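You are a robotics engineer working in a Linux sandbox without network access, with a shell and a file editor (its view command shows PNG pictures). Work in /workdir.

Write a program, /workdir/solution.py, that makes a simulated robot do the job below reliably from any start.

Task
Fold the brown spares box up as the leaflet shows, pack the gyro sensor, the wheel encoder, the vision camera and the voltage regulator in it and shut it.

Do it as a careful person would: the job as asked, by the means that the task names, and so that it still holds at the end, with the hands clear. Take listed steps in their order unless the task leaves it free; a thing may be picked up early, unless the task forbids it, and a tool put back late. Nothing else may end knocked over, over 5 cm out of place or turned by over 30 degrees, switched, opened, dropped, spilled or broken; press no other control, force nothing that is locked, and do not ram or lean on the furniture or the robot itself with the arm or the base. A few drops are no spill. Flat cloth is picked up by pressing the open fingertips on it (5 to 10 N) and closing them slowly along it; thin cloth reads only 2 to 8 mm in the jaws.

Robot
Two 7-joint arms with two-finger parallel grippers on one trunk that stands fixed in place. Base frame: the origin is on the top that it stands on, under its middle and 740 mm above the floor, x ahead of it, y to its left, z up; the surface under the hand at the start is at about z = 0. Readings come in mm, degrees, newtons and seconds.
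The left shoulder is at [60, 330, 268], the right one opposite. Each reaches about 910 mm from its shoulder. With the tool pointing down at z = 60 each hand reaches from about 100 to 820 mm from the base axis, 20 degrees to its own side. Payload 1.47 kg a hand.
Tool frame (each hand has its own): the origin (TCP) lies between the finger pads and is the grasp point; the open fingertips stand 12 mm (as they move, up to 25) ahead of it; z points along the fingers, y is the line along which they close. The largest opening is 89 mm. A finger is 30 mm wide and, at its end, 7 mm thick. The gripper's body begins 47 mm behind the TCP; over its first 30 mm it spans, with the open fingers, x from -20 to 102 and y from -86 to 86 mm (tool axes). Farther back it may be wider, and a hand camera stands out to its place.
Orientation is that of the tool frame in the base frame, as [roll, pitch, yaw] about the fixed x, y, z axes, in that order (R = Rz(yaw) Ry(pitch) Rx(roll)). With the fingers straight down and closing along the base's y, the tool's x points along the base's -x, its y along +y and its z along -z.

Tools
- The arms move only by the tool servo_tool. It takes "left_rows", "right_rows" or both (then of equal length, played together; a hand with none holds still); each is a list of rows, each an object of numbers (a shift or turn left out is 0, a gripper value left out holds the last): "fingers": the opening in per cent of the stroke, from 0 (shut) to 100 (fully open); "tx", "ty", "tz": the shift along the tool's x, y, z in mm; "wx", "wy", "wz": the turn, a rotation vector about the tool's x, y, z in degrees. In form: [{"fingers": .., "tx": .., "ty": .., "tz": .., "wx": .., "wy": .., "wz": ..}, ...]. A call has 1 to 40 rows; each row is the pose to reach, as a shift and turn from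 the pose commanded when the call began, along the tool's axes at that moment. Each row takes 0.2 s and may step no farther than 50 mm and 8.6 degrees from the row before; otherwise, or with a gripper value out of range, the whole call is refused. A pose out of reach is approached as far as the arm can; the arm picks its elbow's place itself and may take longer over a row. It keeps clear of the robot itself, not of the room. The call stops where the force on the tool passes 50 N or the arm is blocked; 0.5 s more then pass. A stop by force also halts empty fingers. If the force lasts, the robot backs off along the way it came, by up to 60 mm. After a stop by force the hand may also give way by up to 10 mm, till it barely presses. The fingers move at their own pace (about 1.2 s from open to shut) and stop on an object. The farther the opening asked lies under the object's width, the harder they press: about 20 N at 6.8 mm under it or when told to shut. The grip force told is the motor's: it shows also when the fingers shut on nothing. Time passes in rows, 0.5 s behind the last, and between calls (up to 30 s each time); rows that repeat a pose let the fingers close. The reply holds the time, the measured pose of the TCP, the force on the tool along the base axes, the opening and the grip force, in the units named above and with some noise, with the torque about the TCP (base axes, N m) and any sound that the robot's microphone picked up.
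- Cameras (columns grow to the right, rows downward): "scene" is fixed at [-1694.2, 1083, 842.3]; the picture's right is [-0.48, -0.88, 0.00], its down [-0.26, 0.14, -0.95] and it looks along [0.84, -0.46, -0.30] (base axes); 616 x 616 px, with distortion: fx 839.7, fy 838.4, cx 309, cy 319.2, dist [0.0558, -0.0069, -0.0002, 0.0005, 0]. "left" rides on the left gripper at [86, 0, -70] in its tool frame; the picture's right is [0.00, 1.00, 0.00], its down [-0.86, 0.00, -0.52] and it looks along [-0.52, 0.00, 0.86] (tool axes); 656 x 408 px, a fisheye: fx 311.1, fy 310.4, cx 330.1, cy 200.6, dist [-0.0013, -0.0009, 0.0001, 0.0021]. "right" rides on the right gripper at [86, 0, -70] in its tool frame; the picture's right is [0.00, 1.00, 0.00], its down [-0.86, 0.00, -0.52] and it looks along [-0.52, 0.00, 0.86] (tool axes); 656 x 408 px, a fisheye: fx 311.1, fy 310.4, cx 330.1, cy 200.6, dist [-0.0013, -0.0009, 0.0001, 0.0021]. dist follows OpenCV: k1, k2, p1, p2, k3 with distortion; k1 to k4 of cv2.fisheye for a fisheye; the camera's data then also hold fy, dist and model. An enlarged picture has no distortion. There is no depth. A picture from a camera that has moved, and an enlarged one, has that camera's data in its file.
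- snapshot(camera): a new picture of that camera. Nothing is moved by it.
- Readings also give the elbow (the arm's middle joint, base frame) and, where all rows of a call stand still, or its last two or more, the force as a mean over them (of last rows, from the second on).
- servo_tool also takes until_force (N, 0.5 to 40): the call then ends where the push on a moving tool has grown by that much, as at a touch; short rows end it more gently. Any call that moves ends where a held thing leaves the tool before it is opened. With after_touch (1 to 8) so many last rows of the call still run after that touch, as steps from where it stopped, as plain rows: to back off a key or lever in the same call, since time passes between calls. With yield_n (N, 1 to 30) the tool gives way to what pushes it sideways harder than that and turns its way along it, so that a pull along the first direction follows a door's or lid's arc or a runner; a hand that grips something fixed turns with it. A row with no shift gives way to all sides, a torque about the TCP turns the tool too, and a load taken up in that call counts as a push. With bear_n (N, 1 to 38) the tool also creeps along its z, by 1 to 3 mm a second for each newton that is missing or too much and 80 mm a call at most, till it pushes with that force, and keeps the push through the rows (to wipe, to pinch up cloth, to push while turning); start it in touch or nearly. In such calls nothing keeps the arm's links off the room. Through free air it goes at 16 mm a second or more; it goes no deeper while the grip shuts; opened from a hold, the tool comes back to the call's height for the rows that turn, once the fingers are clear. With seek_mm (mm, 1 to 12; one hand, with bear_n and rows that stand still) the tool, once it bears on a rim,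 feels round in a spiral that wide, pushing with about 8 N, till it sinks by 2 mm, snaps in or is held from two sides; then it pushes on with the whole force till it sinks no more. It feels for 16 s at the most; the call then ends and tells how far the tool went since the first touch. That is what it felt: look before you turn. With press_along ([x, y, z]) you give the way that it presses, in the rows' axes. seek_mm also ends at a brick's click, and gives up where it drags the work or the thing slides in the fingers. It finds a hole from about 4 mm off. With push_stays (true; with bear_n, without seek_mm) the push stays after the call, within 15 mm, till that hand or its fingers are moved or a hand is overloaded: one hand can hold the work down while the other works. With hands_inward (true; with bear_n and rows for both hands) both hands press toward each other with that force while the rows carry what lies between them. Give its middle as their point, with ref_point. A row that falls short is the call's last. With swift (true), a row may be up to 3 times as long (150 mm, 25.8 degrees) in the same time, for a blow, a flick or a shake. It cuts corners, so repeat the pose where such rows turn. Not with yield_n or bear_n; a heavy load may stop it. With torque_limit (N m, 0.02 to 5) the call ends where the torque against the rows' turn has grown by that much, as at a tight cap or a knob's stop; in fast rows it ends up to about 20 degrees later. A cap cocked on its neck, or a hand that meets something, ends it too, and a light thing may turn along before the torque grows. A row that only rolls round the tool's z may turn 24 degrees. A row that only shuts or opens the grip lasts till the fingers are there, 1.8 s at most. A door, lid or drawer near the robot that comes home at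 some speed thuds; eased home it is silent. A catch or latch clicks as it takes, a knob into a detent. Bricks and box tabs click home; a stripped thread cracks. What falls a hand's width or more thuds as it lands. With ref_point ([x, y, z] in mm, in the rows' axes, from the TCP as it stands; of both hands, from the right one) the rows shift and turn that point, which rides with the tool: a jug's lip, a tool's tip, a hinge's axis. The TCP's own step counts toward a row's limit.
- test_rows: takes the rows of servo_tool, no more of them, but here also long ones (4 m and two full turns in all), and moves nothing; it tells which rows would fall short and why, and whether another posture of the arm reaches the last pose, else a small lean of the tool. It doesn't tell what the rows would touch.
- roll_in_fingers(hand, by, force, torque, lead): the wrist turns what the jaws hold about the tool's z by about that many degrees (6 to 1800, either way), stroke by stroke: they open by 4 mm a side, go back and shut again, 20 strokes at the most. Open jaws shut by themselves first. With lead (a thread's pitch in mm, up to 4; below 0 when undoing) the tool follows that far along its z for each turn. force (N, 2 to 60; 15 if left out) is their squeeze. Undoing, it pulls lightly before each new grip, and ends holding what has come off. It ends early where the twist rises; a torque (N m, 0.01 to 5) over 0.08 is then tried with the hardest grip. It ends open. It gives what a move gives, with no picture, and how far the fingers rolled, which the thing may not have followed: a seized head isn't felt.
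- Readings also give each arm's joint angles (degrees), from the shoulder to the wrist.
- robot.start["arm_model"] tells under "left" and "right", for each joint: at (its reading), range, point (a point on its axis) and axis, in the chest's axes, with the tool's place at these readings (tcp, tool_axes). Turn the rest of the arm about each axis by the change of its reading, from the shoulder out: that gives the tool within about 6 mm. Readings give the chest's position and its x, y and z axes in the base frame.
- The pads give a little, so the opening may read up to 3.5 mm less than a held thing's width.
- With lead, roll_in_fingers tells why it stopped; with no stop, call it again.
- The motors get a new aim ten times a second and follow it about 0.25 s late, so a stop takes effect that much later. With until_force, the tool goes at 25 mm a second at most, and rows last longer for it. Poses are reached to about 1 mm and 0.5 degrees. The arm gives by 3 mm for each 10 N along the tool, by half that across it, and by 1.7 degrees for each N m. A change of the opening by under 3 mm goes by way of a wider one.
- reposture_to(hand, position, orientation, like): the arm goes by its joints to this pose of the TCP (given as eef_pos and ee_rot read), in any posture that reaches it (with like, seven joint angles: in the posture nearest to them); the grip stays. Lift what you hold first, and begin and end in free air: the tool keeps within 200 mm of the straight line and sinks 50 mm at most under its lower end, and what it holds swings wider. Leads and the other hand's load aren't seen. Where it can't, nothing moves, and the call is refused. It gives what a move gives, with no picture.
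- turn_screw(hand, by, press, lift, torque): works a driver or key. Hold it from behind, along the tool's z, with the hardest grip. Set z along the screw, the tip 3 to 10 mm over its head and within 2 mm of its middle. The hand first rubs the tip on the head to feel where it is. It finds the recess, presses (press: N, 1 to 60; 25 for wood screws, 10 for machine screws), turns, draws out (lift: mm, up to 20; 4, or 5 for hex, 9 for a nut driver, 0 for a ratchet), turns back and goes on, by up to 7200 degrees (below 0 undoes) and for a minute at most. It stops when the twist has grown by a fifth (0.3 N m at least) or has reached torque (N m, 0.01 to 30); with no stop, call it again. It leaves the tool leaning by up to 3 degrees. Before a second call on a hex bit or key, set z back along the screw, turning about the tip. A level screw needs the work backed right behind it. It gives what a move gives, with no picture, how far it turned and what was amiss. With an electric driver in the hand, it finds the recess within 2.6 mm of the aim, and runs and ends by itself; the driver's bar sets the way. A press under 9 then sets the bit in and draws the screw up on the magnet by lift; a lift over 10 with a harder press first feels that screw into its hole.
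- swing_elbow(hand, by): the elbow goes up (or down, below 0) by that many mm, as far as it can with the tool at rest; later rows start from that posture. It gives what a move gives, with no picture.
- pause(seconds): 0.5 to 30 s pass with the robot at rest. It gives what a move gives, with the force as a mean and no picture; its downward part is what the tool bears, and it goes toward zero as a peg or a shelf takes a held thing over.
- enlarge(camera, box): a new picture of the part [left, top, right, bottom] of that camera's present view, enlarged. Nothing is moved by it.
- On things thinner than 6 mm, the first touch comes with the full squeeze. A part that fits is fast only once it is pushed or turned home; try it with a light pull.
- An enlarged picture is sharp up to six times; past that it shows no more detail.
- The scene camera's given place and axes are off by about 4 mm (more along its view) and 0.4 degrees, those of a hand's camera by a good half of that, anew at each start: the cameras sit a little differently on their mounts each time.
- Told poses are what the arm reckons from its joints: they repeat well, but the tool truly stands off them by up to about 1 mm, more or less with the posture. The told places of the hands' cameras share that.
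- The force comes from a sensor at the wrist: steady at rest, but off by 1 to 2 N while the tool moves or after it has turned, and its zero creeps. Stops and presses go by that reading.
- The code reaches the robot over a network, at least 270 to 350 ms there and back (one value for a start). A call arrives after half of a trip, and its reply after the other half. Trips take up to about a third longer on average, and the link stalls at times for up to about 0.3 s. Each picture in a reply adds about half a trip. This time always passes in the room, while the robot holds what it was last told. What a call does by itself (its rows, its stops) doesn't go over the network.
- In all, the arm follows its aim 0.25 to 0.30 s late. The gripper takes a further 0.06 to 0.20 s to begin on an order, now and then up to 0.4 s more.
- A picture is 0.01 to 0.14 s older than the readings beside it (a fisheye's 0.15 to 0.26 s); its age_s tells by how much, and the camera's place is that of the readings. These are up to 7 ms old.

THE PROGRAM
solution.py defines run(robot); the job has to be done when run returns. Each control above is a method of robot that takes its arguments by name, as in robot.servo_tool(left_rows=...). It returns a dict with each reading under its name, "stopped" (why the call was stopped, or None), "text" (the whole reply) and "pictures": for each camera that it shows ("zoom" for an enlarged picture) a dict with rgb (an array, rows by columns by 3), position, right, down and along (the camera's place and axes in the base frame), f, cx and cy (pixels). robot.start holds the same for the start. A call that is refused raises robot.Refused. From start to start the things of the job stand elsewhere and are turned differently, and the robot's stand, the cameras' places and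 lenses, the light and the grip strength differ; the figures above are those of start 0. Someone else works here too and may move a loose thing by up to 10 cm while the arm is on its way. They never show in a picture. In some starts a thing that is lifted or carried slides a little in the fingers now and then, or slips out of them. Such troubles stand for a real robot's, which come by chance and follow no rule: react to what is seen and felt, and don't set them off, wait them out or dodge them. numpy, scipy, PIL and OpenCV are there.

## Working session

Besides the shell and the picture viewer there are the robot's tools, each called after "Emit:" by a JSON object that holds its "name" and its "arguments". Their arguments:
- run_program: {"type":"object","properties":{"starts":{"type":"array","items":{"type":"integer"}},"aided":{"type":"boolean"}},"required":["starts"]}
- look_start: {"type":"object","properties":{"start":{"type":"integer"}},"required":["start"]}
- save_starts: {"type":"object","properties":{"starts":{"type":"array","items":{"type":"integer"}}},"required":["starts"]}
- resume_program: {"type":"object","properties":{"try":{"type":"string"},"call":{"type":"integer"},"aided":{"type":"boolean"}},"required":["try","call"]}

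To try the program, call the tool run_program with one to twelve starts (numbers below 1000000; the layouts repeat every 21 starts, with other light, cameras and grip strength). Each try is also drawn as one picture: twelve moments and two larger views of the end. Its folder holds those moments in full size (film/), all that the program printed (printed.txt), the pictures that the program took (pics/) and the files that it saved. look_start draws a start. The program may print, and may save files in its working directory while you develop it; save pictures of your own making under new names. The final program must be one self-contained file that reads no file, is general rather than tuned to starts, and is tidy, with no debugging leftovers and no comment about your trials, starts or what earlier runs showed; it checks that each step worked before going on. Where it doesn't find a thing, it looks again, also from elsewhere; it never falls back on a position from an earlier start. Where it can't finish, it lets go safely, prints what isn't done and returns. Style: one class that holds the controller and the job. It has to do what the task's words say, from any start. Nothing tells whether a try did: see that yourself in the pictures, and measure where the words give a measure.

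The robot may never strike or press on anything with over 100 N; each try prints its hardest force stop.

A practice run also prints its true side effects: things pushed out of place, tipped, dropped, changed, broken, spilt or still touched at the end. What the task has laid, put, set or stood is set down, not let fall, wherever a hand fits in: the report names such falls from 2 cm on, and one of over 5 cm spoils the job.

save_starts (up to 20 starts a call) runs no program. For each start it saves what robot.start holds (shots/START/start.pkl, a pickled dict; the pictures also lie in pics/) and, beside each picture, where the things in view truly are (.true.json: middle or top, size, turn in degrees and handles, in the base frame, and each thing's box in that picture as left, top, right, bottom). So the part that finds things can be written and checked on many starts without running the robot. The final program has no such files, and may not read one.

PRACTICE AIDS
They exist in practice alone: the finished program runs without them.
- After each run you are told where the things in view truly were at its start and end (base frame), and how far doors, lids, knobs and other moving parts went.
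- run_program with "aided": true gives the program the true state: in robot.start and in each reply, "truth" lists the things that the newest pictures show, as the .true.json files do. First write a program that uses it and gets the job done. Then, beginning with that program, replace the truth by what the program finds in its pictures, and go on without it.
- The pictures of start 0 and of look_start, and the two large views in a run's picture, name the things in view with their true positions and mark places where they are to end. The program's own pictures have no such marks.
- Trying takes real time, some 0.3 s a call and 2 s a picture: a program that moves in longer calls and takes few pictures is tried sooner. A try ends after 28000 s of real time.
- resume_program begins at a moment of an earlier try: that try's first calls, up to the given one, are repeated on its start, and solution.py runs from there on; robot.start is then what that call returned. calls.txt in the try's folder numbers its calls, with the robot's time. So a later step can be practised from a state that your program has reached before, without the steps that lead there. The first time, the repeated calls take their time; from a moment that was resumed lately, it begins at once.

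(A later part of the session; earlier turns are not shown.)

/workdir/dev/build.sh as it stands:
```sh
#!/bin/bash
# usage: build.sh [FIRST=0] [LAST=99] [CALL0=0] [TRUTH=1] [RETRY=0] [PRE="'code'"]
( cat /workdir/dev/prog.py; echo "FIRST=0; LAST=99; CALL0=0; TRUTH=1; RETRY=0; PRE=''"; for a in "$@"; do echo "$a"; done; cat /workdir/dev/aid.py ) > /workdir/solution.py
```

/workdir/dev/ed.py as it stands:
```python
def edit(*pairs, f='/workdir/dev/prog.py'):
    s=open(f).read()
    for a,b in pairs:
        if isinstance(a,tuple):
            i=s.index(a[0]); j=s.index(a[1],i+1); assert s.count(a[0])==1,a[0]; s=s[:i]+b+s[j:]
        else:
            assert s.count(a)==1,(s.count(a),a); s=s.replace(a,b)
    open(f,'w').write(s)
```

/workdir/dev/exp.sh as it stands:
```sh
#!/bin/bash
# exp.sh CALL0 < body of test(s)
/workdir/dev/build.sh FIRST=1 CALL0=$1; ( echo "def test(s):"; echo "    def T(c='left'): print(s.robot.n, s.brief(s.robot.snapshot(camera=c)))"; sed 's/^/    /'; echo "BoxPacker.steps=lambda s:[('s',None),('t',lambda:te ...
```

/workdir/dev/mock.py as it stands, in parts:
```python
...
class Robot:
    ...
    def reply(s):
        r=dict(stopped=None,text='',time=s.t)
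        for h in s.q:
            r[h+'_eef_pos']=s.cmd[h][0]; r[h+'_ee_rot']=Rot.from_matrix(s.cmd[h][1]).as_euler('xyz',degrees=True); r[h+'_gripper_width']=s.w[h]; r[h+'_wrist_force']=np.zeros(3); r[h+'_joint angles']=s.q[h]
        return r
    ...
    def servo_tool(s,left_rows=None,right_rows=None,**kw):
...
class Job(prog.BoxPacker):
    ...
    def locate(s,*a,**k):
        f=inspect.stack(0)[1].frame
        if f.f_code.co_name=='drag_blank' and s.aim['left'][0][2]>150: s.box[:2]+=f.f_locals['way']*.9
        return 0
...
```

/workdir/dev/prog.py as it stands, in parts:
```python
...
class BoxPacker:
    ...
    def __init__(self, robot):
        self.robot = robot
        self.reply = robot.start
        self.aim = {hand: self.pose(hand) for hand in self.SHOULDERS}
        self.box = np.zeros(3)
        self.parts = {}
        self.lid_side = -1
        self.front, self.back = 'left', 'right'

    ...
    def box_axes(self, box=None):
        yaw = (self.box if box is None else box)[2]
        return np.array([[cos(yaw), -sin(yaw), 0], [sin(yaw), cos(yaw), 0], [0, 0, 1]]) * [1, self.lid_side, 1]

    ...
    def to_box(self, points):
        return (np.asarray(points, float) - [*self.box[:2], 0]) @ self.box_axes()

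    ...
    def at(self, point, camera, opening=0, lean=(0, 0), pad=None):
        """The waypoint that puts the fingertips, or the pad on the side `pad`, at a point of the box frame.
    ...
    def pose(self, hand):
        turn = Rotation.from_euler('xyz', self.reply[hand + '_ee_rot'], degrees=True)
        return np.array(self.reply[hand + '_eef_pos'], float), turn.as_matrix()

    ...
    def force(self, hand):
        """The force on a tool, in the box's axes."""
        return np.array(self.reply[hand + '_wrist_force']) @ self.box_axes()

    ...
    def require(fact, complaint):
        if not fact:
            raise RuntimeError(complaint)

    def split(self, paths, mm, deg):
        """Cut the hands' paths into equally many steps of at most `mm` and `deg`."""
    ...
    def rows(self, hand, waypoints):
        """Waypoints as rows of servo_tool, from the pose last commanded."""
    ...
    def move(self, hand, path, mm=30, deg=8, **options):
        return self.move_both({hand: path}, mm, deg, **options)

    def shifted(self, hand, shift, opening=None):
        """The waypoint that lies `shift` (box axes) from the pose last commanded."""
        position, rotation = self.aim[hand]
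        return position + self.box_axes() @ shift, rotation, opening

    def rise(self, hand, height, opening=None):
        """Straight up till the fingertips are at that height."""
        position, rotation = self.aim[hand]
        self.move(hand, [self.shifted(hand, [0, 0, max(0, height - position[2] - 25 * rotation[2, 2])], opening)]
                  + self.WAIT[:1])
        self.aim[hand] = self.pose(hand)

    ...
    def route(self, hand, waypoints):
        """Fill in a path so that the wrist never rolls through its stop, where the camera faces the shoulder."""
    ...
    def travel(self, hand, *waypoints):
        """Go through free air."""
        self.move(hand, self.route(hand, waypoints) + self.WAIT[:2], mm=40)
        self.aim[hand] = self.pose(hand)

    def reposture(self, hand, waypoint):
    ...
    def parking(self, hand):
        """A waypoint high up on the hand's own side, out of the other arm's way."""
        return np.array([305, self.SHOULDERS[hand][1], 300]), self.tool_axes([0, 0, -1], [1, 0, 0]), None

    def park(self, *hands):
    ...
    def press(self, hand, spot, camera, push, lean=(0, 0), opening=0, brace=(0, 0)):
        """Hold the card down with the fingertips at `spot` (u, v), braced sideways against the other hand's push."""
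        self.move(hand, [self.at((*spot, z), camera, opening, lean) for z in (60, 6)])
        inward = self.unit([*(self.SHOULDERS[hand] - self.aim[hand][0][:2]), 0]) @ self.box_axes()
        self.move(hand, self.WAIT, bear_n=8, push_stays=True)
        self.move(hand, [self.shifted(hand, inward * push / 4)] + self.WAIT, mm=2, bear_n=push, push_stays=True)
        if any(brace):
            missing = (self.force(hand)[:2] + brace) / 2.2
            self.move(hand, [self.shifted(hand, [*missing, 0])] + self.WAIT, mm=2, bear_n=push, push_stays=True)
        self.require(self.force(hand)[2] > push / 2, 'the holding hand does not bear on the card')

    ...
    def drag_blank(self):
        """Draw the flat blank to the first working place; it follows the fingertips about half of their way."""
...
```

```bash
cd /workdir; dev/exp.sh 5 <<'E'
hand='left'
def stroke(tag,opening,push,mm,way,mode='bear',cam=0,lean=(0,0)):
    s.locate(hand); b0=s.box.copy()
    spot=s.to_box([190-way[0]/2,-140-way[1]/2,0])[:2]
    try:
        s.travel(hand,s.at((*spot,60),cam,opening,lean))
        s.move(hand,[s.at((*spot,6),cam,opening,lean)])
        s.move(hand,s.WAIT*2,bear_n=push,push_stays=True)
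        if mode=='bear': rows=s.split({hand:[(s.aim[hand][0]+[*way,0],None,None)]+s.WAIT[:1]},mm,8)[hand]; kw=dict(bear_n=push)
        else: rows=s.split({hand:[(s.aim[hand][0]+[*way,0],None,None)]+s.WAIT[:1]},mm,8)[hand]; kw={}
        p0=s.pose(hand)[0]
        s.reply=s.robot.servo_tool(left_rows=s.rows(hand,rows[:40]),**kw); s.aim[hand]=s.pose(hand)
        msg=(s.reply['stopped'] or '')[11:60]; F=s.force(hand); d=s.pose(hand)[0]-p0
        s.rise(hand,60)
    except RuntimeError as e: print('E',e); s.rise(hand,60); return
    s.locate(hand); print(tag,'finger',d,'box',s.box-b0,F,msg)
s.travel(hand,s.at((*s.to_box([190,-140,0])[:2],110),0,0))
for tag,o,p,mm,mode in [('shut12',0,12,8,'bear'),('shut7',0,7,8,'bear'),('open7',50,7,8,'bear'),('open12slow',50,12,4,'bear'),('shut12pos',0,12,8,'pos'),('open12pos',50,12,8,'pos')]:
    for way in ((70,0),(0,90),(-70,0),(0,-90)): stroke(tag,o,p,mm,way,mode)
E
```

```text
(no output)
```

Emit:
{"name": "resume_program", "arguments": {"try": "063_start8", "call": 5, "aided": true}}

```text
start 8: the program ran to its end; ended at 287 s after 176 calls; force stops 0; side effects: none; picture: runs/064_start8/film.png
truly, at the start (base frame, mm): brown spares box middle [173.0, -165.0, 2.0], turned 2.0 degrees; gyro sensor middle [203.0, -462.0, 17.0], turned 80.0 degrees; brown spares box inside top [173.0, -163.0, 3.0], turned 2.0 degrees; wheel encoder middle [131.0, -492.0, 17.0], turned 87.0 degrees; vision camera middle [59.0, -462.0, 18.0], turned 94.0 degrees; voltage regulator middle [-13.0, -498.0, 17.0], turned 101.0 degrees; brown spares box right back ear middle [284.0, -56.0, 2.0], turned to 0.0 degrees (shut 90.0, open 0.0); brown spares box right side middle [288.0, -160.0, 2.0], turned to 0.0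 degrees (shut 90.0, open 0.0); brown spares box right lid wing middle [270.0, 47.0, 2.0], turned to 0.0 degrees (shut 90.0, open 0.0); brown spares box right front ear middle [292.0, -268.0, 2.0], turned to -0.0 degrees (shut 90.0, open 0.0); spares board middle [95.0, -480.0, 5.0], turned 90.0 degrees; brown spares box back wall middle [169.0, -59.0, 2.0], turned to -0.0 degrees (shut 90.0, open 0.0); brown spares box lid middle [165.0, 40.0, 2.0], turned to 0.0 degrees (shut 90.0, open 0.0); brown spares box front wall middle [177.0, -270.0, 2.0], turned to -0.0 degrees (shut 90.0, open 0.0)
truly, at the end (base frame, mm): brown spares box middle [199.0, -264.0, 2.0], turned -8.0 degrees; gyro sensor middle [203.0, -504.0, 17.0], turned 73.0 degrees; brown spares box inside top [199.0, -262.0, 3.0], turned -8.0 degrees; wheel encoder middle [128.0, -525.0, 17.0], turned 80.0 degrees; vision camera middle [61.0, -486.0, 18.0], turned 86.0 degrees; voltage regulator middle [-15.0, -512.0, 17.0], turned 93.0 degrees; brown spares box back wall middle [213.0, -160.0, 2.0], turned to 0.0 degrees (shut 90.0, open 0.0); brown spares box left back ear middle [99.0, -144.0, 2.0], turned to 0.5 degrees (shut 90.0, open 0.0); brown spares box left side middle [85.0, -248.0, 2.0], turned to 0.4 degrees (shut 90.0, open 0.0); brown spares box lid middle [227.0, -61.0, 2.0], turned to -0.0 degrees (shut 90.0, open 0.0); brown spares box right back ear middle [327.0, -176.0, 2.0], turned to 0.5 degrees (shut 90.0, open 0.0); brown spares box left lid wing middle [124.0, -43.0, 2.0], turned to 1.1 degrees (shut 90.0, open 0.0); brown spares box right side middle [313.0, -280.0, 2.0], turned to 0.7 degrees (shut 90.0, open 0.0); brown spares box right lid wing middle [332.0, -72.0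, 2.0], turned to 0.1 degrees (shut 90.0, open 0.0); brown spares box front wall middle [184.0, -368.0, 2.0], turned to 0.3 degrees (shut 90.0, open 0.0); brown spares box wall top middle [180.0, -395.0, 2.0], turned to 0.1 degrees (shut 90.0, open 0.0)
truly, parts that move: brown spares box right back ear turns from 90 (shut) to 0 (open) degrees: 0 at the start, 0 to 0.5 on the way, 0.5 at the end; brown spares box right side turns from 90 (shut) to 0 (open) degrees: 0 at the start, 0 to 0.7 on the way, 0.7 at the end; brown spares box right lid wing turns from 90 (shut) to 0 (open) degrees: 0 at the start, 0 to 0.1 on the way, 0.1 at the end; brown spares box right front ear turns from 90 (shut) to 0 (open) degrees: -0 at the start, -0 to -0 on the way, -0 at the end; brown spares box back wall turns from 90 (shut) to 0 (open) degrees: -0 at the start, -0 to 0.1 on the way, 0 at the end; brown spares box lid turns from 90 (shut) to 0 (open) degrees: 0 at the start, -0.1 to 0 on the way, -0 at the end; brown spares box front wall turns from 90 (shut) to 0 (open) degrees: -0 at the start, -0 to 0.3 on the way, 0.3 at the end; brown spares box inner wall turns from 90 (shut) to 0 (open) degrees: 0 at the start, 0 to 0.1 on the way, 0.1 at the end
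shut12 finger [68.8 -1.6 -0.2] box [51. -4.  2.] [-4.1  0.1  9. ] 
shut12 finger [ 0.4 85.  -0.1] box [ 0. 54.  0.] [-1.5 -5.7 11.4] 
shut12 finger [-65.3  -1.8   0. ] box [-45.  -5.  -3.] [ 4.1  0.1 11.1] 
shut12 finger [  0.  -89.5   0.1] box [  1. -61.   0.] [ 0.1  3.8 10.9] 
shut7 finger [68.6 -0.1 -0.2] box [50. -3.  1.] [-4.1 -0.2  8.2] 
shut7 finger [ 0.  88.  -0.2] box [-1. 49. -1.] [-0.9 -2.9  5.1] 
shut7 finger [-69.9   0.2   0. ] box [-41.  -5.  -2.] [ 1.9 -0.1  5.8] 
shut7 finger [ -0.6 -89.1   0. ] box [  2. -49.   0.] [-0.4  2.8  7.3] 
open7 finger [69.9  0.4  0.1] box [48. -3.  0.] [-3.   0.3  6.5] 
open7 finger [ 0.6 87.  -0.3] box [ 0. 37. -1.] [-0.4 -3.4  6.2] 
open7 finger [-69.    0.    0.1] box [-48.  -2.  -2.] [ 2.9 -0.7  7.1] 
open7 finger [  0.  -90.2   0.2] box [  2. -38.   1.] [-1.1  2.2  6.6] 
open12slow finger [67.5 -2.4 -0.6] box [60. -6. -1.] [-5.5 -0.1 11.2] 
open12slow finger [ 1.2 84.3 -0.4] box [-2. 46. -1.] [ 0.5 -5.5 11.7] 
open12slow finger [-66.8  -2.3  -1.3] box [-62.  -7.  -2.] [ 3.   0.2 11.9] 
open12slow finger [ -0.2 -88.6  -0.1] box [  4. -56.   1.] [-2.3  5.5 12.6] 
shut12pos finger [68.2 -2.1 -0.2] box [47. -3. -1.] [-4.8 -0.8  9.8] 
shut12pos finger [ 0.4 86.9 -0.1] box [-1. 64. -2.] [-0.5 -4.4  9.4] 
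shut12pos finger [-65.1  -0.5   0.2] box [-48.  -5.  -2.] [3.8 0.2 9.5] 
shut12pos finger [  0.3 -88.5   0.2] box [  3. -65.   2.] [-1.4  5.  11.9] 
open12pos finger [ 7.3 -2.   0.7] box [ 9. -1.  0.] [-0.6 -0.7  0.7] row 3 (left hand): the held thing left the tool; 
open12pos finger [ 1.  12.8  0.9] box [0. 7. 0.] [-0.6 -0.9  1.1] row 4 (left hand): the held thing left the tool; 
open12pos finger [-7.5 -1.1  0.8] box [-9. -1.  0.] [ 0.3 -0.7  1. ] row 4 (left hand): the held thing left the tool; 
open12pos finger [  0.  -88.3  -0.4] box [  6. -42.   1.] [-1.8  6.  11.8] 
1 t: call 181 t286 box [ 199. -264.    2.] y-8 t0
```

```bash
cd /workdir/dev; python - <<'E'
from ed import edit
edit((('    def drag_blank(self):','    # ------------------------------------------------------------------ the tray'),'''    def drag_blank(self):
        """Draw the flat blank to the first working place; it follows the fingertips two thirds of their way."""
        goal = np.array(self.FAR_SIDE_PLACE) * [1, -self.lid_side]
        for _ in range(14):
            way = goal - self.box[:2]
            if (np.abs(way) < [7, 14]).all():
                return self.park('left', 'right')
            stroke = 1.5 * way / max(1, *np.abs(way) / [70, 110])
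            margin = 125 - abs(stroke[1]) / 2
            middle = [170 + min(abs(way[1]), 40), np.clip(self.box[1] + stroke[1] / 3, -margin, margin)]
            spot = np.clip(self.to_box([*(middle - stroke / 2), 0])[:2], [-60, -150], [110, 200])
            hand, other = ('right', 'left') if middle[1] < 0 else ('left', 'right')
            self.park(other)
            self.travel(hand, self.at((*spot, 130), 0))
            if self.locate(hand) > 15:
                continue
            self.press(hand, spot, 0, 12)
            position, rotation = self.aim[hand]
            twist = Rotation.from_euler('z', np.clip(-4 * self.box[2], -30, 30), degrees=True).as_matrix()
            self.move(hand, [(position + [*stroke, 0], twist @ rotation, None)] + self.WAIT[:1], 8, 3, bear_n=12)
            self.rise(hand, 140)
            self.locate(hand)
        raise RuntimeError('the blank does not follow the fingers')

'''),
('''        for hand in hands:
            self.rise(hand, 110)
''','''        for hand in hands:
            if np.linalg.norm(self.aim[hand][0] - self.parking(hand)[0]) < 10:
                continue
            self.rise(hand, 110)
'''))
E
./build.sh
```

```text
(no output)
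```

Emit:
{"name": "run_program", "arguments": {"starts": [1,8,24,16], "aided": true}}

```text
start 1: the program ran to its end; ended at 35 s after 22 calls; force stops 1, the hardest at 50 N; side effects: none; picture: runs/065_start1/film.png
truly, at the start (base frame, mm): brown spares box middle [94.0, -148.0, 2.0], turned -176.0 degrees; gyro sensor middle [-3.0, 162.0, 17.0], turned -100.0 degrees; brown spares box inside top [94.0, -150.0, 3.0], turned -176.0 degrees; wheel encoder middle [69.0, 193.0, 17.0], turned -93.0 degrees; vision camera middle [141.0, 162.0, 18.0], turned -86.0 degrees; voltage regulator middle [213.0, 198.0, 17.0], turned -79.0 degrees; leaflet middle [426.0, -144.0, 133.0], turned -88.0 degrees; brown spares box left front ear middle [201.0, -33.0, 2.0], turned to -0.0 degrees (shut 90.0, open 0.0); brown spares box left side middle [209.0, -140.0, 2.0], turned to 0.0 degrees (shut 90.0, open 0.0)
truly, at the end (base frame, mm): brown spares box middle [130.0, -149.0, 2.0], turned 178.0 degrees; gyro sensor middle [-3.0, 162.0, 17.0], turned -100.0 degrees; brown spares box inside top [130.0, -150.0, 3.0], turned 178.0 degrees; wheel encoder middle [69.0, 193.0, 17.0], turned -93.0 degrees; vision camera middle [141.0, 162.0, 18.0], turned -86.0 degrees; voltage regulator middle [213.0, 198.0, 17.0], turned -79.0 degrees; brown spares box left side middle [245.0, -152.0, 2.0], turned to 0.1 degrees (shut 90.0, open 0.0); brown spares box front wall middle [133.0, -43.0, 2.0], turned to 0.0 degrees (shut 90.0, open 0.0); brown spares box left front ear middle [248.0, -45.0, 2.0], turned to 0.1 degrees (shut 90.0, open 0.0); brown spares box wall top middle [133.0, -17.0, 2.0], turned to -0.0 degrees (shut 90.0, open 0.0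); brown spares box inner wall middle [134.0, 10.0, 2.0], turned to -0.0 degrees (shut 90.0, open 0.0); brown spares box back wall middle [127.0, -254.0, 2.0], turned to 0.0 degrees (shut 90.0, open 0.0); brown spares box left back ear middle [241.0, -257.0, 2.0], turned to 0.4 degrees (shut 90.0, open 0.0); brown spares box right side middle [14.0, -145.0, 2.0], turned to 0.1 degrees (shut 90.0, open 0.0); brown spares box right front ear middle [18.0, -38.0, 2.0], turned to 0.0 degrees (shut 90.0, open 0.0); brown spares box right back ear middle [12.0, -250.0, 2.0], turned to 0.2 degrees (shut 90.0, open 0.0)
truly, parts that move: brown spares box left front ear turns from 90 (shut) to 0 (open) degrees: -0 at the start, -0 to 0.1 on the way, 0.1 at the end; brown spares box left side turns from 90 (shut) to 0 (open) degrees: 0 at the start, 0 to 0.1 on the way, 0.1 at the end; brown spares box left lid wing turns from 90 (shut) to 0 (open) degrees: 0 at the start, 0 to 0.1 on the way, 0.1 at the end; brown spares box left back ear turns from 90 (shut) to 0 (open) degrees: 0 at the start, 0 to 0.4 on the way, 0.4 at the end; brown spares box lid turns from 90 (shut) to 0 (open) degrees: 0 at the start, 0 to 0 on the way, 0 at the end; brown spares box back wall turns from 90 (shut) to 0 (open) degrees: -0 at the start, -0 to -0 on the way, 0 at the end; brown spares box lid flap turns from 90 (shut) to 0 (open) degrees: 0 at the start, 0 to 0 on the way, 0 at the end; brown spares box right lid wing turns from 90 (shut) to 0 (open) degrees: 0 at the start, 0 to 0 on the way, 0 at the end
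0 find the blank: call 5 t7 box [  94. -148.    2.] y-176 t0 
  !! draw the blank into reach: stopped in row 4 (right hand): the force on the tool passed its limit at 50 N (the readings are from after the stop); the commanded pose is now the measured one [802, 311, 187, 180, 132]
22  box [ 130. -149.    2.] y178 t0 {}

start 8: the program ran to its end; ended at 20 s after 14 calls; force stops 1, the hardest at 50 N; side effects: spares box is still touched; picture: runs/065_start8/film.png
truly, at the start (base frame, mm): brown spares box middle [173.0, -165.0, 2.0], turned 2.0 degrees; gyro sensor middle [203.0, -462.0, 17.0], turned 80.0 degrees; brown spares box inside top [173.0, -163.0, 3.0], turned 2.0 degrees; wheel encoder middle [131.0, -492.0, 17.0], turned 87.0 degrees; vision camera middle [59.0, -462.0, 18.0], turned 94.0 degrees; voltage regulator middle [-13.0, -498.0, 17.0], turned 101.0 degrees; brown spares box right back ear middle [284.0, -56.0, 2.0], turned to 0.0 degrees (shut 90.0, open 0.0); brown spares box right side middle [288.0, -160.0, 2.0], turned to 0.0 degrees (shut 90.0, open 0.0); brown spares box right lid wing middle [270.0, 47.0, 2.0], turned to 0.0 degrees (shut 90.0, open 0.0); brown spares box right front ear middle [292.0, -268.0, 2.0], turned to -0.0 degrees (shut 90.0, open 0.0); spares board middle [95.0, -480.0, 5.0], turned 90.0 degrees; brown spares box back wall middle [169.0, -59.0, 2.0], turned to -0.0 degrees (shut 90.0, open 0.0); brown spares box lid middle [165.0, 40.0, 2.0], turned to 0.0 degrees (shut 90.0, open 0.0); brown spares box front wall middle [177.0, -270.0, 2.0], turned to -0.0 degrees (shut 90.0, open 0.0)
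truly, at the end (base frame, mm): brown spares box middle [172.0, -161.0, 2.0], turned 2.0 degrees; gyro sensor middle [203.0, -462.0, 17.0], turned 80.0 degrees; brown spares box inside top [172.0, -159.0, 3.0], turned 2.0 degrees; wheel encoder middle [131.0, -492.0, 17.0], turned 87.0 degrees; vision camera middle [59.0, -462.0, 18.0], turned 94.0 degrees; voltage regulator middle [-13.0, -498.0, 17.0], turned 101.0 degrees; brown spares box right side middle [287.0, -157.0, 2.0], turned to 0.1 degrees (shut 90.0, open 0.0); brown spares box back wall middle [168.0, -56.0, 2.0], turned to 0.0 degrees (shut 90.0, open 0.0); brown spares box right back ear middle [283.0, -52.0, 2.0], turned to 0.1 degrees (shut 90.0, open 0.0); brown spares box front wall middle [176.0, -266.0, 2.0], turned to 0.0 degrees (shut 90.0, open 0.0); brown spares box right front ear middle [291.0, -264.0, 2.0], turned to -0.0 degrees (shut 90.0, open 0.0); brown spares box left side middle [57.0, -165.0, 2.0], turned to 0.1 degrees (shut 90.0, open 0.0); brown spares box lid middle [164.0, 44.0, 2.0], turned to -0.0 degrees (shut 90.0, open 0.0); brown spares box left back ear middle [53.0, -61.0, 2.0], turned to 0.1 degrees (shut 90.0, open 0.0); brown spares box wall top middle [177.0, -293.0, 2.0], turned to -0.0 degrees (shut 90.0, open 0.0); brown spares box right lid wing middle [269.0, 51.0, 2.0], turned to 0.0 degrees (shut 90.0, open 0.0)
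truly, parts that move: brown spares box right back ear turns from 90 (shut) to 0 (open) degrees: 0 at the start, 0 to 0.1 on the way, 0.1 at the end; brown spares box right side turns from 90 (shut) to 0 (open) degrees: 0 at the start, 0 to 0.1 on the way, 0.1 at the end; brown spares box right lid wing turns from 90 (shut) to 0 (open) degrees: 0 at the start, 0 to 0 on the way, 0 at the end; brown spares box right front ear turns from 90 (shut) to 0 (open) degrees: -0 at the start, -0 to -0 on the way, -0 at the end; brown spares box back wall turns from 90 (shut) to 0 (open) degrees: -0 at the start, -0 to -0 on the way, 0 at the end; brown spares box lid turns from 90 (shut) to 0 (open) degrees: 0 at the start, 0 to 0 on the way, -0 at the end; brown spares box front wall turns from 90 (shut) to 0 (open) degrees: -0 at the start, -0 to -0 on the way, 0 at the end; brown spares box inner wall turns from 90 (shut) to 0 (open) degrees: 0 at the start, 0 to 0 on the way, 0 at the end
0 find the blank: call 5 t6 box [ 173. -165.    2.] y2 t0 
  !! draw the blank into reach: stopped in row 3 (right hand): the force on the tool passed its limit at 50 N (the readings are from after the stop); the commanded pose is now the measured one [802, 311, 187, 180, 132]
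14  box [ 172. -161.    2.] y2 t0 {}

start 24: the program ran to its end; ended at 22 s after 14 calls; force stops 1, the hardest at 50 N; side effects: spares box is still touched; spares box right side is still touched; picture: runs/065_start24/film.png
truly, at the start (base frame, mm): brown spares box middle [96.0, -153.0, 2.0], turned -9.0 degrees; gyro sensor middle [203.0, -462.0, 17.0], turned 80.0 degrees; brown spares box inside top [96.0, -151.0, 3.0], turned -9.0 degrees; wheel encoder middle [131.0, -493.0, 17.0], turned 87.0 degrees; vision camera middle [59.0, -462.0, 18.0], turned 94.0 degrees; voltage regulator middle [-13.0, -498.0, 17.0], turned 101.0 degrees; brown spares box right lid wing middle [232.0, 37.0, 2.0], turned to 0.0 degrees (shut 90.0, open 0.0); brown spares box right back ear middle [226.0, -67.0, 2.0], turned to 0.0 degrees (shut 90.0, open 0.0); brown spares box right side middle [210.0, -171.0, 2.0], turned to 0.0 degrees (shut 90.0, open 0.0); spares board middle [95.0, -480.0, 5.0], turned 90.0 degrees
truly, at the end (base frame, mm): brown spares box middle [101.0, -134.0, 2.0], turned -6.0 degrees; gyro sensor middle [203.0, -462.0, 17.0], turned 80.0 degrees; brown spares box inside top [101.0, -132.0, 3.0], turned -6.0 degrees; wheel encoder middle [131.0, -493.0, 17.0], turned 87.0 degrees; vision camera middle [59.0, -462.0, 18.0], turned 94.0 degrees; voltage regulator middle [-13.0, -498.0, 17.0], turned 101.0 degrees; brown spares box right back ear middle [226.0, -42.0, 2.0], turned to 0.3 degrees (shut 90.0, open 0.0); brown spares box right side middle [216.0, -146.0, 2.0], turned to 0.0 degrees (shut 90.0, open 0.0); brown spares box back wall middle [112.0, -29.0, 2.0], turned to 0.0 degrees (shut 90.0, open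 0.0); brown spares box right lid wing middle [227.0, 62.0, 2.0], turned to 0.0 degrees (shut 90.0, open 0.0); brown spares box lid middle [123.0, 70.0, 2.0], turned to -0.0 degrees (shut 90.0, open 0.0); brown spares box right front ear middle [204.0, -253.0, 2.0], turned to 0.0 degrees (shut 90.0, open 0.0); brown spares box front wall middle [90.0, -239.0, 2.0], turned to 0.3 degrees (shut 90.0, open 0.0); brown spares box wall top middle [87.0, -265.0, 2.0], turned to 0.0 degrees (shut 90.0, open 0.0); brown spares box left side middle [-14.0, -122.0, 2.0], turned to 0.0 degrees (shut 90.0, open 0.0); brown spares box inner wall middle [84.0, -292.0, 2.0], turned to 0.0 degrees (shut 90.0, open 0.0)
truly, parts that move: brown spares box right lid wing turns from 90 (shut) to 0 (open) degrees: 0 at the start, 0 to 0 on the way, 0 at the end; brown spares box right back ear turns from 90 (shut) to 0 (open) degrees: 0 at the start, 0 to 0.3 on the way, 0.3 at the end; brown spares box right side turns from 90 (shut) to 0 (open) degrees: 0 at the start, 0 to 0.1 on the way, 0 at the end; brown spares box right front ear turns from 90 (shut) to 0 (open) degrees: -0 at the start, -0 to -0 on the way, 0 at the end; brown spares box wall top turns from 90 (shut) to 0 (open) degrees: -0 at the start, -0 to -0 on the way, 0 at the end; brown spares box inner wall turns from 90 (shut) to 0 (open) degrees: 0 at the start, 0 to 0 on the way, 0 at the end; brown spares box front wall turns from 90 (shut) to 0 (open) degrees: -0 at the start, -0 to 0.3 on the way, 0.3 at the end; brown spares box lid flap turns from 90 (shut) to 0 (open) degrees: 0 at the start, 0 to 0 on the way, 0 at the end
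0 find the blank: call 5 t7 box [  96. -153.    2.] y-9 t0 
  !! draw the blank into reach: stopped in row 8 (right hand): the force on the tool passed its limit at 50 N (the readings are from after the stop); the commanded pose is now the measured one [802, 311, 187, 180, 132]
14  box [ 101. -134.    2.] y-6 t0 {}

start 16: the program ran to its end; ended at 24 s after 14 calls; force stops 0; side effects: spares box is still touched; picture: runs/065_start16/film.png
truly, at the start (base frame, mm): brown spares box middle [165.0, -144.0, 2.0], turned -167.0 degrees; gyro sensor middle [47.0, 162.0, 17.0], turned -100.0 degrees; brown spares box inside top [165.0, -146.0, 3.0], turned -167.0 degrees; wheel encoder middle [119.0, 192.0, 17.0], turned -93.0 degrees; vision camera middle [191.0, 162.0, 18.0], turned -86.0 degrees; voltage regulator middle [263.0, 198.0, 17.0], turned -79.0 degrees; leaflet middle [527.0, -124.0, 133.0], turned -82.0 degrees; brown spares box left front ear middle [253.0, -13.0, 2.0], turned to -0.0 degrees (shut 90.0, open 0.0); brown spares box left side middle [277.0, -118.0, 2.0], turned to 0.0 degrees (shut 90.0, open 0.0); brown spares box left back ear middle [301.0, -220.0, 2.0], turned to 0.0 degrees (shut 90.0, open 0.0); brown spares box front wall middle [141.0, -41.0, 2.0], turned to -0.0 degrees (shut 90.0, open 0.0); brown spares box wall top middle [135.0, -15.0, 2.0], turned to -0.0 degrees (shut 90.0, open 0.0); brown spares box inner wall middle [129.0, 11.0, 2.0], turned to 0.0 degrees (shut 90.0, open 0.0); spares board middle [155.0, 180.0, 5.0], turned -90.0 degrees
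truly, at the end (base frame, mm): brown spares box middle [149.0, -151.0, 2.0], turned -167.0 degrees; gyro sensor middle [47.0, 162.0, 17.0], turned -100.0 degrees; brown spares box inside top [149.0, -152.0, 3.0], turned -167.0 degrees; wheel encoder middle [119.0, 192.0, 17.0], turned -93.0 degrees; vision camera middle [191.0, 162.0, 18.0], turned -86.0 degrees; voltage regulator middle [263.0, 198.0, 17.0], turned -79.0 degrees; brown spares box left side middle [261.0, -124.0, 2.0], turned to 0.1 degrees (shut 90.0, open 0.0); brown spares box front wall middle [125.0, -48.0, 2.0], turned to 0.0 degrees (shut 90.0, open 0.0); brown spares box wall top middle [118.0, -22.0, 2.0], turned to -0.0 degrees (shut 90.0, open 0.0); brown spares box left front ear middle [236.0, -20.0, 2.0], turned to 0.0 degrees (shut 90.0, open 0.0); brown spares box back wall middle [173.0, -253.0, 2.0], turned to 0.0 degrees (shut 90.0, open 0.0); brown spares box inner wall middle [112.0, 4.0, 2.0], turned to -0.0 degrees (shut 90.0, open 0.0); brown spares box left back ear middle [285.0, -226.0, 2.0], turned to 0.2 degrees (shut 90.0, open 0.0); brown spares box right side middle [37.0, -177.0, 2.0], turned to 0.2 degrees (shut 90.0, open 0.0); brown spares box right front ear middle [12.0, -72.0, 2.0], turned to 0.0 degrees (shut 90.0, open 0.0); brown spares box right back ear middle [61.0, -279.0, 2.0], turned to 0.2 degrees (shut 90.0, open 0.0)
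truly, parts that move: brown spares box left front ear turns from 90 (shut) to 0 (open) degrees: -0 at the start, -0 to -0 on the way, 0 at the end; brown spares box left side turns from 90 (shut) to 0 (open) degrees: 0 at the start, 0 to 0.1 on the way, 0.1 at the end; brown spares box left back ear turns from 90 (shut) to 0 (open) degrees: 0 at the start, 0 to 0.2 on the way, 0.2 at the end; brown spares box front wall turns from 90 (shut) to 0 (open) degrees: -0 at the start, -0 to -0 on the way, 0 at the end; brown spares box wall top turns from 90 (shut) to 0 (open) degrees: -0 at the start, -0 to -0 on the way, -0 at the end; brown spares box inner wall turns from 90 (shut) to 0 (open) degrees: 0 at the start, 0 to 0 on the way, -0 at the end; brown spares box left lid wing turns from 90 (shut) to 0 (open) degrees: 0 at the start, 0 to 0 on the way, 0 at the end; brown spares box lid turns from 90 (shut) to 0 (open) degrees: 0 at the start, 0 to 0 on the way, 0 at the end
0 find the blank: call 5 t8 box [ 165. -144.    2.] y-167 t0 
  !! draw the blank into reach: stopped in row 10 (right hand): the arm was blocked (arm near the robot's body); the commanded pose is now the measured one [802, 311, 187, 180, 132]
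14  box [ 149. -151.    2.] y-167 t0 {}
```

```bash
cd /workdir; for s in 1 8 16; do tail -8 runs/065_start$s/log.txt | head -5| cut -c1-200; done; dev/exp.sh 5 <<'E'
hand='right'
def stroke(tag,opening,push,mm,way,mode='bear',cam=0,lean=(0,0)):
    s.locate(hand); b0=s.box.copy()
    spot=s.to_box([200-way[0]/2,-110-way[1]/2,0])[:2]
    try:
        s.travel(hand,s.at((*spot,60),cam,opening,lean))
        s.move(hand,[s.at((*spot,6),cam,opening,lean)])
        s.move(hand,s.WAIT*2,bear_n=push,push_stays=True)
        rows=s.split({hand:[(s.aim[hand][0]+[*way,0],None,None)]+s.WAIT[:1]},mm,8)[hand]; kw=dict(bear_n=push) if mode=='bear' else {}
        p0=s.pose(hand)[0]
        s.reply=s.robot.servo_tool(right_rows=s.rows(hand,rows[:40]),**kw); s.aim[hand]=s.pose(hand)
        msg=(s.reply['stopped'] or '')[11:50]; F=s.force(hand); d=s.pose(hand)[0]-p0
        s.rise(hand,60)
    except RuntimeError as e: print('E',e); s.rise(hand,60); return
    s.locate(hand); print(tag,'finger',d,'box',s.box-b0,F,msg)
s.travel(hand,s.at((*s.to_box([190,-140,0])[:2],110),0,0))
for tag,o,p,mm,mode in [('12/8',0,12,8,'bear'),('12/4',0,12,4,'bear'),('6/8',0,6,8,'bear'),('6/4',0,6,4,'bear'),('12/2',0,12,2,'bear'),('12/8pos',0,12,8,'pos'),('8/4pos',0,8,4,'pos')]:
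    for way in ((50,0),(0,60),(-50,0),(0,-60)): stroke(tag,o,p,mm,way,mode)
E
```

```text
15 t0 snapshot locate:789/drag_blank:306 right box [ 125. -145.    2.] y178 t0
16 t28  press:256/drag_blank:308 r [ 44.6 -43.5   5.4] F[2.3 3.1 3.7] w0.0 g18 q30,-18,43,171,29,25,46
17 t30  press:258/drag_blank:308 r [ 45.1 -43.8   2.6] F[2.4 2.9 3.2] w0.0 g17 q29,-17,43,171,29,24,46
18 t32  press:259/drag_blank:308 r [ 45.7 -44.6   1.9] F[ 2.1  1.4 10.7] w0.0 g21 q29,-17,43,171,29,23,45
19 t33  drag_blank:311 r [ 52.2 -36.8   2.2] F[1.9 3.1 3.8] w0.0 g17 q29,-17,40,172,29,23,41 STOP stopped in row 4 (right hand): the force on the tool passed its limit at 50 N (the reading ['stops so 
7 t0 snapshot locate:789/drag_blank:306 right box [ 173. -165.    2.] y2 t0
8 t14  press:256/drag_blank:308 r [46.  39.   6.3] F[-0.1 -3.6  2.1] w0.0 g22 q13,-18,47,169,32,26,28
9 t15  press:258/drag_blank:308 r [46.1 38.8  2.3] F[ 0.2 -3.8  2.1] w0.0 g22 q13,-16,48,170,32,24,28
10 t17  press:259/drag_blank:308 r [46.5 39.   2. ] F[ 1.1 -4.  12.3] w0.0 g22 q13,-16,48,170,32,23,28
11 t18  drag_blank:311 r [45.2 44.2  2.2] F[-0.9 -2.9  3.1] w0.0 g22 q12,-16,49,169,31,24,30 STOP stopped in row 3 (right hand): the force on the tool passed its limit at 50 N (the reading ['stops so 
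7 t0 snapshot locate:789/drag_blank:306 right box [ 165. -144.    2.] y-167 t0
8 t16  press:256/drag_blank:308 r [ 47.3 -33.5   6.7] F[-0.2 -0.  -0.4] w0.0 g19 q15,-16,50,167,29,25,25
9 t17  press:258/drag_blank:308 r [ 47.5 -33.9   1.9] F[-4.5  4.  14. ] w0.0 g17 q14,-14,51,167,28,23,26
10 t19  press:259/drag_blank:308 r [ 47.6 -33.9   1.9] F[-2.2  0.4 14.5] w0.0 g17 q14,-14,51,168,28,23,25
11 t22  drag_blank:311 r [ 18.6 -22.5   2.4] F[-0.5  0.4  0.2] w0.0 g19 q29,-19,42,173,33,24,50 STOP stopped in row 10 (right hand): the arm was blocked (arm near the robot's body); the comma ['stops 
```

Emit:
{"name": "resume_program", "arguments": {"try": "063_start8", "call": 5, "aided": true}}

```text
start 8: the program ran to its end; ended at 329 s after 199 calls; force stops 2, the hardest at 50 N; side effects: none; picture: runs/066_start8/film.png
truly, at the start (base frame, mm): brown spares box middle [173.0, -165.0, 2.0], turned 2.0 degrees; gyro sensor middle [203.0, -462.0, 17.0], turned 80.0 degrees; brown spares box inside top [173.0, -163.0, 3.0], turned 2.0 degrees; wheel encoder middle [131.0, -492.0, 17.0], turned 87.0 degrees; vision camera middle [59.0, -462.0, 18.0], turned 94.0 degrees; voltage regulator middle [-13.0, -498.0, 17.0], turned 101.0 degrees; brown spares box right back ear middle [284.0, -56.0, 2.0], turned to 0.0 degrees (shut 90.0, open 0.0); brown spares box right side middle [288.0, -160.0, 2.0], turned to 0.0 degrees (shut 90.0, open 0.0); brown spares box right lid wing middle [270.0, 47.0, 2.0], turned to 0.0 degrees (shut 90.0, open 0.0); brown spares box right front ear middle [292.0, -268.0, 2.0], turned to -0.0 degrees (shut 90.0, open 0.0); spares board middle [95.0, -480.0, 5.0], turned 90.0 degrees; brown spares box back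 wall middle [169.0, -59.0, 2.0], turned to -0.0 degrees (shut 90.0, open 0.0); brown spares box lid middle [165.0, 40.0, 2.0], turned to 0.0 degrees (shut 90.0, open 0.0); brown spares box front wall middle [177.0, -270.0, 2.0], turned to -0.0 degrees (shut 90.0, open 0.0)
truly, at the end (base frame, mm): brown spares box middle [173.0, -173.0, 2.0], turned -9.0 degrees; gyro sensor middle [203.0, -462.0, 17.0], turned 80.0 degrees; brown spares box inside top [173.0, -172.0, 3.0], turned -9.0 degrees; wheel encoder middle [131.0, -493.0, 17.0], turned 87.0 degrees; vision camera middle [59.0, -462.0, 18.0], turned 94.0 degrees; voltage regulator middle [-13.0, -498.0, 17.0], turned 101.0 degrees; brown spares box back wall middle [189.0, -69.0, 2.0], turned to 0.0 degrees (shut 90.0, open 0.0); brown spares box right side middle [286.0, -192.0, 2.0], turned to 0.4 degrees (shut 90.0, open 0.0); brown spares box right back ear middle [303.0, -88.0, 2.0], turned to 0.3 degrees (shut 90.0, open 0.0); brown spares box left side middle [59.0, -155.0, 2.0], turned to 0.3 degrees (shut 90.0, open 0.0); brown spares box front wall middle [156.0, -277.0, 2.0], turned to 0.0 degrees (shut 90.0, open 0.0); brown spares box left back ear middle [76.0, -51.0, 2.0], turned to 0.3 degrees (shut 90.0, open 0.0); brown spares box lid middle [206.0, 29.0, 2.0], turned to -0.0 degrees (shut 90.0, open 0.0); brown spares box wall top middle [151.0, -304.0, 2.0], turned to -0.0 degrees (shut 90.0, open 0.0); brown spares box right front ear middle [269.0, -298.0, 2.0], turned to 0.2 degrees (shut 90.0, open 0.0); brown spares box right lid wing middle [310.0, 15.0, 2.0], turned to 0.2 degrees (shut 90.0, open 0.0)
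truly, parts that move: brown spares box right back ear turns from 90 (shut) to 0 (open) degrees: 0 at the start, 0 to 0.3 on the way, 0.3 at the end; brown spares box right side turns from 90 (shut) to 0 (open) degrees: 0 at the start, 0 to 0.4 on the way, 0.4 at the end; brown spares box right lid wing turns from 90 (shut) to 0 (open) degrees: 0 at the start, 0 to 0.2 on the way, 0.2 at the end; brown spares box right front ear turns from 90 (shut) to 0 (open) degrees: -0 at the start, -0 to 0.3 on the way, 0.2 at the end; brown spares box back wall turns from 90 (shut) to 0 (open) degrees: -0 at the start, -0 to 0.1 on the way, 0 at the end; brown spares box lid turns from 90 (shut) to 0 (open) degrees: 0 at the start, -0.1 to 0 on the way, -0 at the end; brown spares box front wall turns from 90 (shut) to 0 (open) degrees: -0 at the start, -0 to 0.2 on the way, 0 at the end; brown spares box inner wall turns from 90 (shut) to 0 (open) degrees: 0 at the start, 0 to 0 on the way, -0 at the end
12/8 finger [50.  0.  0.] box [33.  3.  0.] [-3.2 -5.  10.6] 
12/8 finger [-0.2 23.5  0.2] box [ 0. 11.  0.] [-0.4 -4.3  3.6] row 5 (right hand): the force on the to
12/8 finger [-48.3   2.2   0.1] box [-31.   4.   0.] [ 3.3 -3.3 11.9] 
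12/8 finger [  1.3 -55.6   0. ] box [  1. -42.  -2.] [-0.7  1.2 12.6] 
12/4 finger [49.8  0.7  0.1] box [38.  4.  0.] [-4.1 -3.6 11.5] 
12/4 finger [-0.2  4.4  0.4] box [0. 2. 0.] [ 0.1 -3.8  2.3] row 3 (right hand): the force on the to
12/4 finger [-47.7   1.6   0. ] box [-31.   4.   0.] [ 4.5 -4.1 11.9] 
12/4 finger [  0.8 -57.1   0. ] box [  2. -39.   0.] [ 0.  -0.6 11.1] 
6/8 finger [50.9  0.4  0.1] box [ 7.  1. -1.] [-1.2 -3.7  5. ] 
6/8 finger [ 0.3 60.1  0.1] box [ 2. 18.  0.] [ 0.3 -5.7  6.3] 
6/8 finger [-49.8  -0.3  -0.3] box [-21.   3.   0.] [ 2.1 -3.8  5.7] 
6/8 finger [ -0.5 -60.1   0. ] box [  2. -24.   0.] [ 0.  -2.3  5.7] 
6/4 finger [50.2 -0.3  0. ] box [ 9.  1. -1.] [-0.3 -3.3  3. ] 
6/4 finger [-0.4 59.8 -0.1] box [ 0. 19.  0.] [-1.1 -4.4  6.4] 
6/4 finger [-50.   -0.3   0.2] box [-25.   3.   1.] [ 2.1 -3.8  5.8] 
6/4 finger [ -0.1 -59.7   0.3] box [  0. -22.  -1.] [ 0.3 -1.5  5.3] 
12/2 finger [50.   1.1  0.3] box [39.  3. -1.] [-3.  -3.2 10.1] 
12/2 finger [-0.6 59.7  0.3] box [ 1. 49.  0.] [ 0.1 -7.7 11.3] 
12/2 finger [-47.4   2.1  -0.3] box [-38.   4.  -1.] [ 5.1 -3.7 12.4] 
12/2 finger [  1.3 -56.8  -0.2] box [  2. -43.  -1.] [-0.9  0.5 11.3] 
12/8pos finger [50.   1.3 -0.1] box [34.  3. -1.] [-4.  -4.5 14.6] 
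12/8pos finger [-0.1 61.   0. ] box [ 2. 45.  0.] [ 1.4 -8.7 14.4] 
12/8pos finger [-48.    0.8   0.1] box [-32.   3.   0.] [ 3.3 -2.4  9.4] 
12/8pos finger [  0.5 -59.1   0. ] box [  1. -36.  -1.] [-1.9 -1.8 11.2] 
8/4pos finger [49.8  0.7  0.3] box [33.  3. -1.] [-3.  -4.4 11.3] 
8/4pos finger [-0.3 59.7 -0.2] box [ 0. 38.  0.] [ 0.4 -7.4 12.4] 
8/4pos finger [-49.9   0.6   0.2] box [-31.   3.  -1.] [ 3.3 -2.8  8.7] 
8/4pos finger [ -0.3 -60.    0.2] box [  3. -26.   0.] [ 0.  -1.5  6. ] 
1 t: call 204 t327 box [ 173. -173.    2.] y-9 t0
```

```bash
cd /workdir/dev; python - <<'E'
from ed import edit
edit(("hand, other = ('right', 'left') if middle[1] < 0 else ('left', 'right')","hand, other = ('left', 'right') if middle[1] < 0 else ('right', 'left')"),
("            self.press(hand, spot, 0, 12)\n","            self.press(hand, spot, 0, 11)\n"),
("+ self.WAIT[:1], 8, 3, bear_n=12)","+ self.WAIT[:1], mm=6, deg=3)"),
("""        self.box = np.zeros(3)
""","""        self.tare = {hand: np.zeros(3) for hand in self.SHOULDERS}
        self.box = np.zeros(3)
"""),
("return np.array(self.reply[hand + '_wrist_force']) @ self.box_axes()","return (self.reply[hand + '_wrist_force'] - self.tare[hand]) @ self.box_axes()"),
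('''        """Go through free air."""
        self.move(hand, self.route(hand, waypoints) + self.WAIT[:2], mm=40)
        self.aim[hand] = self.pose(hand)
''','''        """Go through free air, where the force sensor shows its zero."""
        self.move(hand, self.route(hand, waypoints) + self.WAIT, mm=40)
        self.aim[hand] = self.pose(hand)
        self.tare[hand] = np.array(self.reply[hand + '_wrist_force'])
'''),
(("        self.move(hand, self.WAIT, bear_n=8, push_stays=True)","        self.require(self.force(hand)[2] > push / 2"),
'''        zero = np.clip(self.tare[hand][2], -5, 5)
        self.move(hand, self.WAIT * 2, bear_n=8 + zero, push_stays=True)
        bearing = dict(mm=2, bear_n=push + zero, push_stays=True)
        self.move(hand, [self.shifted(hand, inward * push / 4)] + self.WAIT, **bearing)
        if any(brace):
            missing = (self.force(hand)[:2] + brace) / 2.2
            self.move(hand, [self.shifted(hand, [*missing, 0])] + self.WAIT, **bearing)
'''))
E
./build.sh
```

```text
(no output)
```

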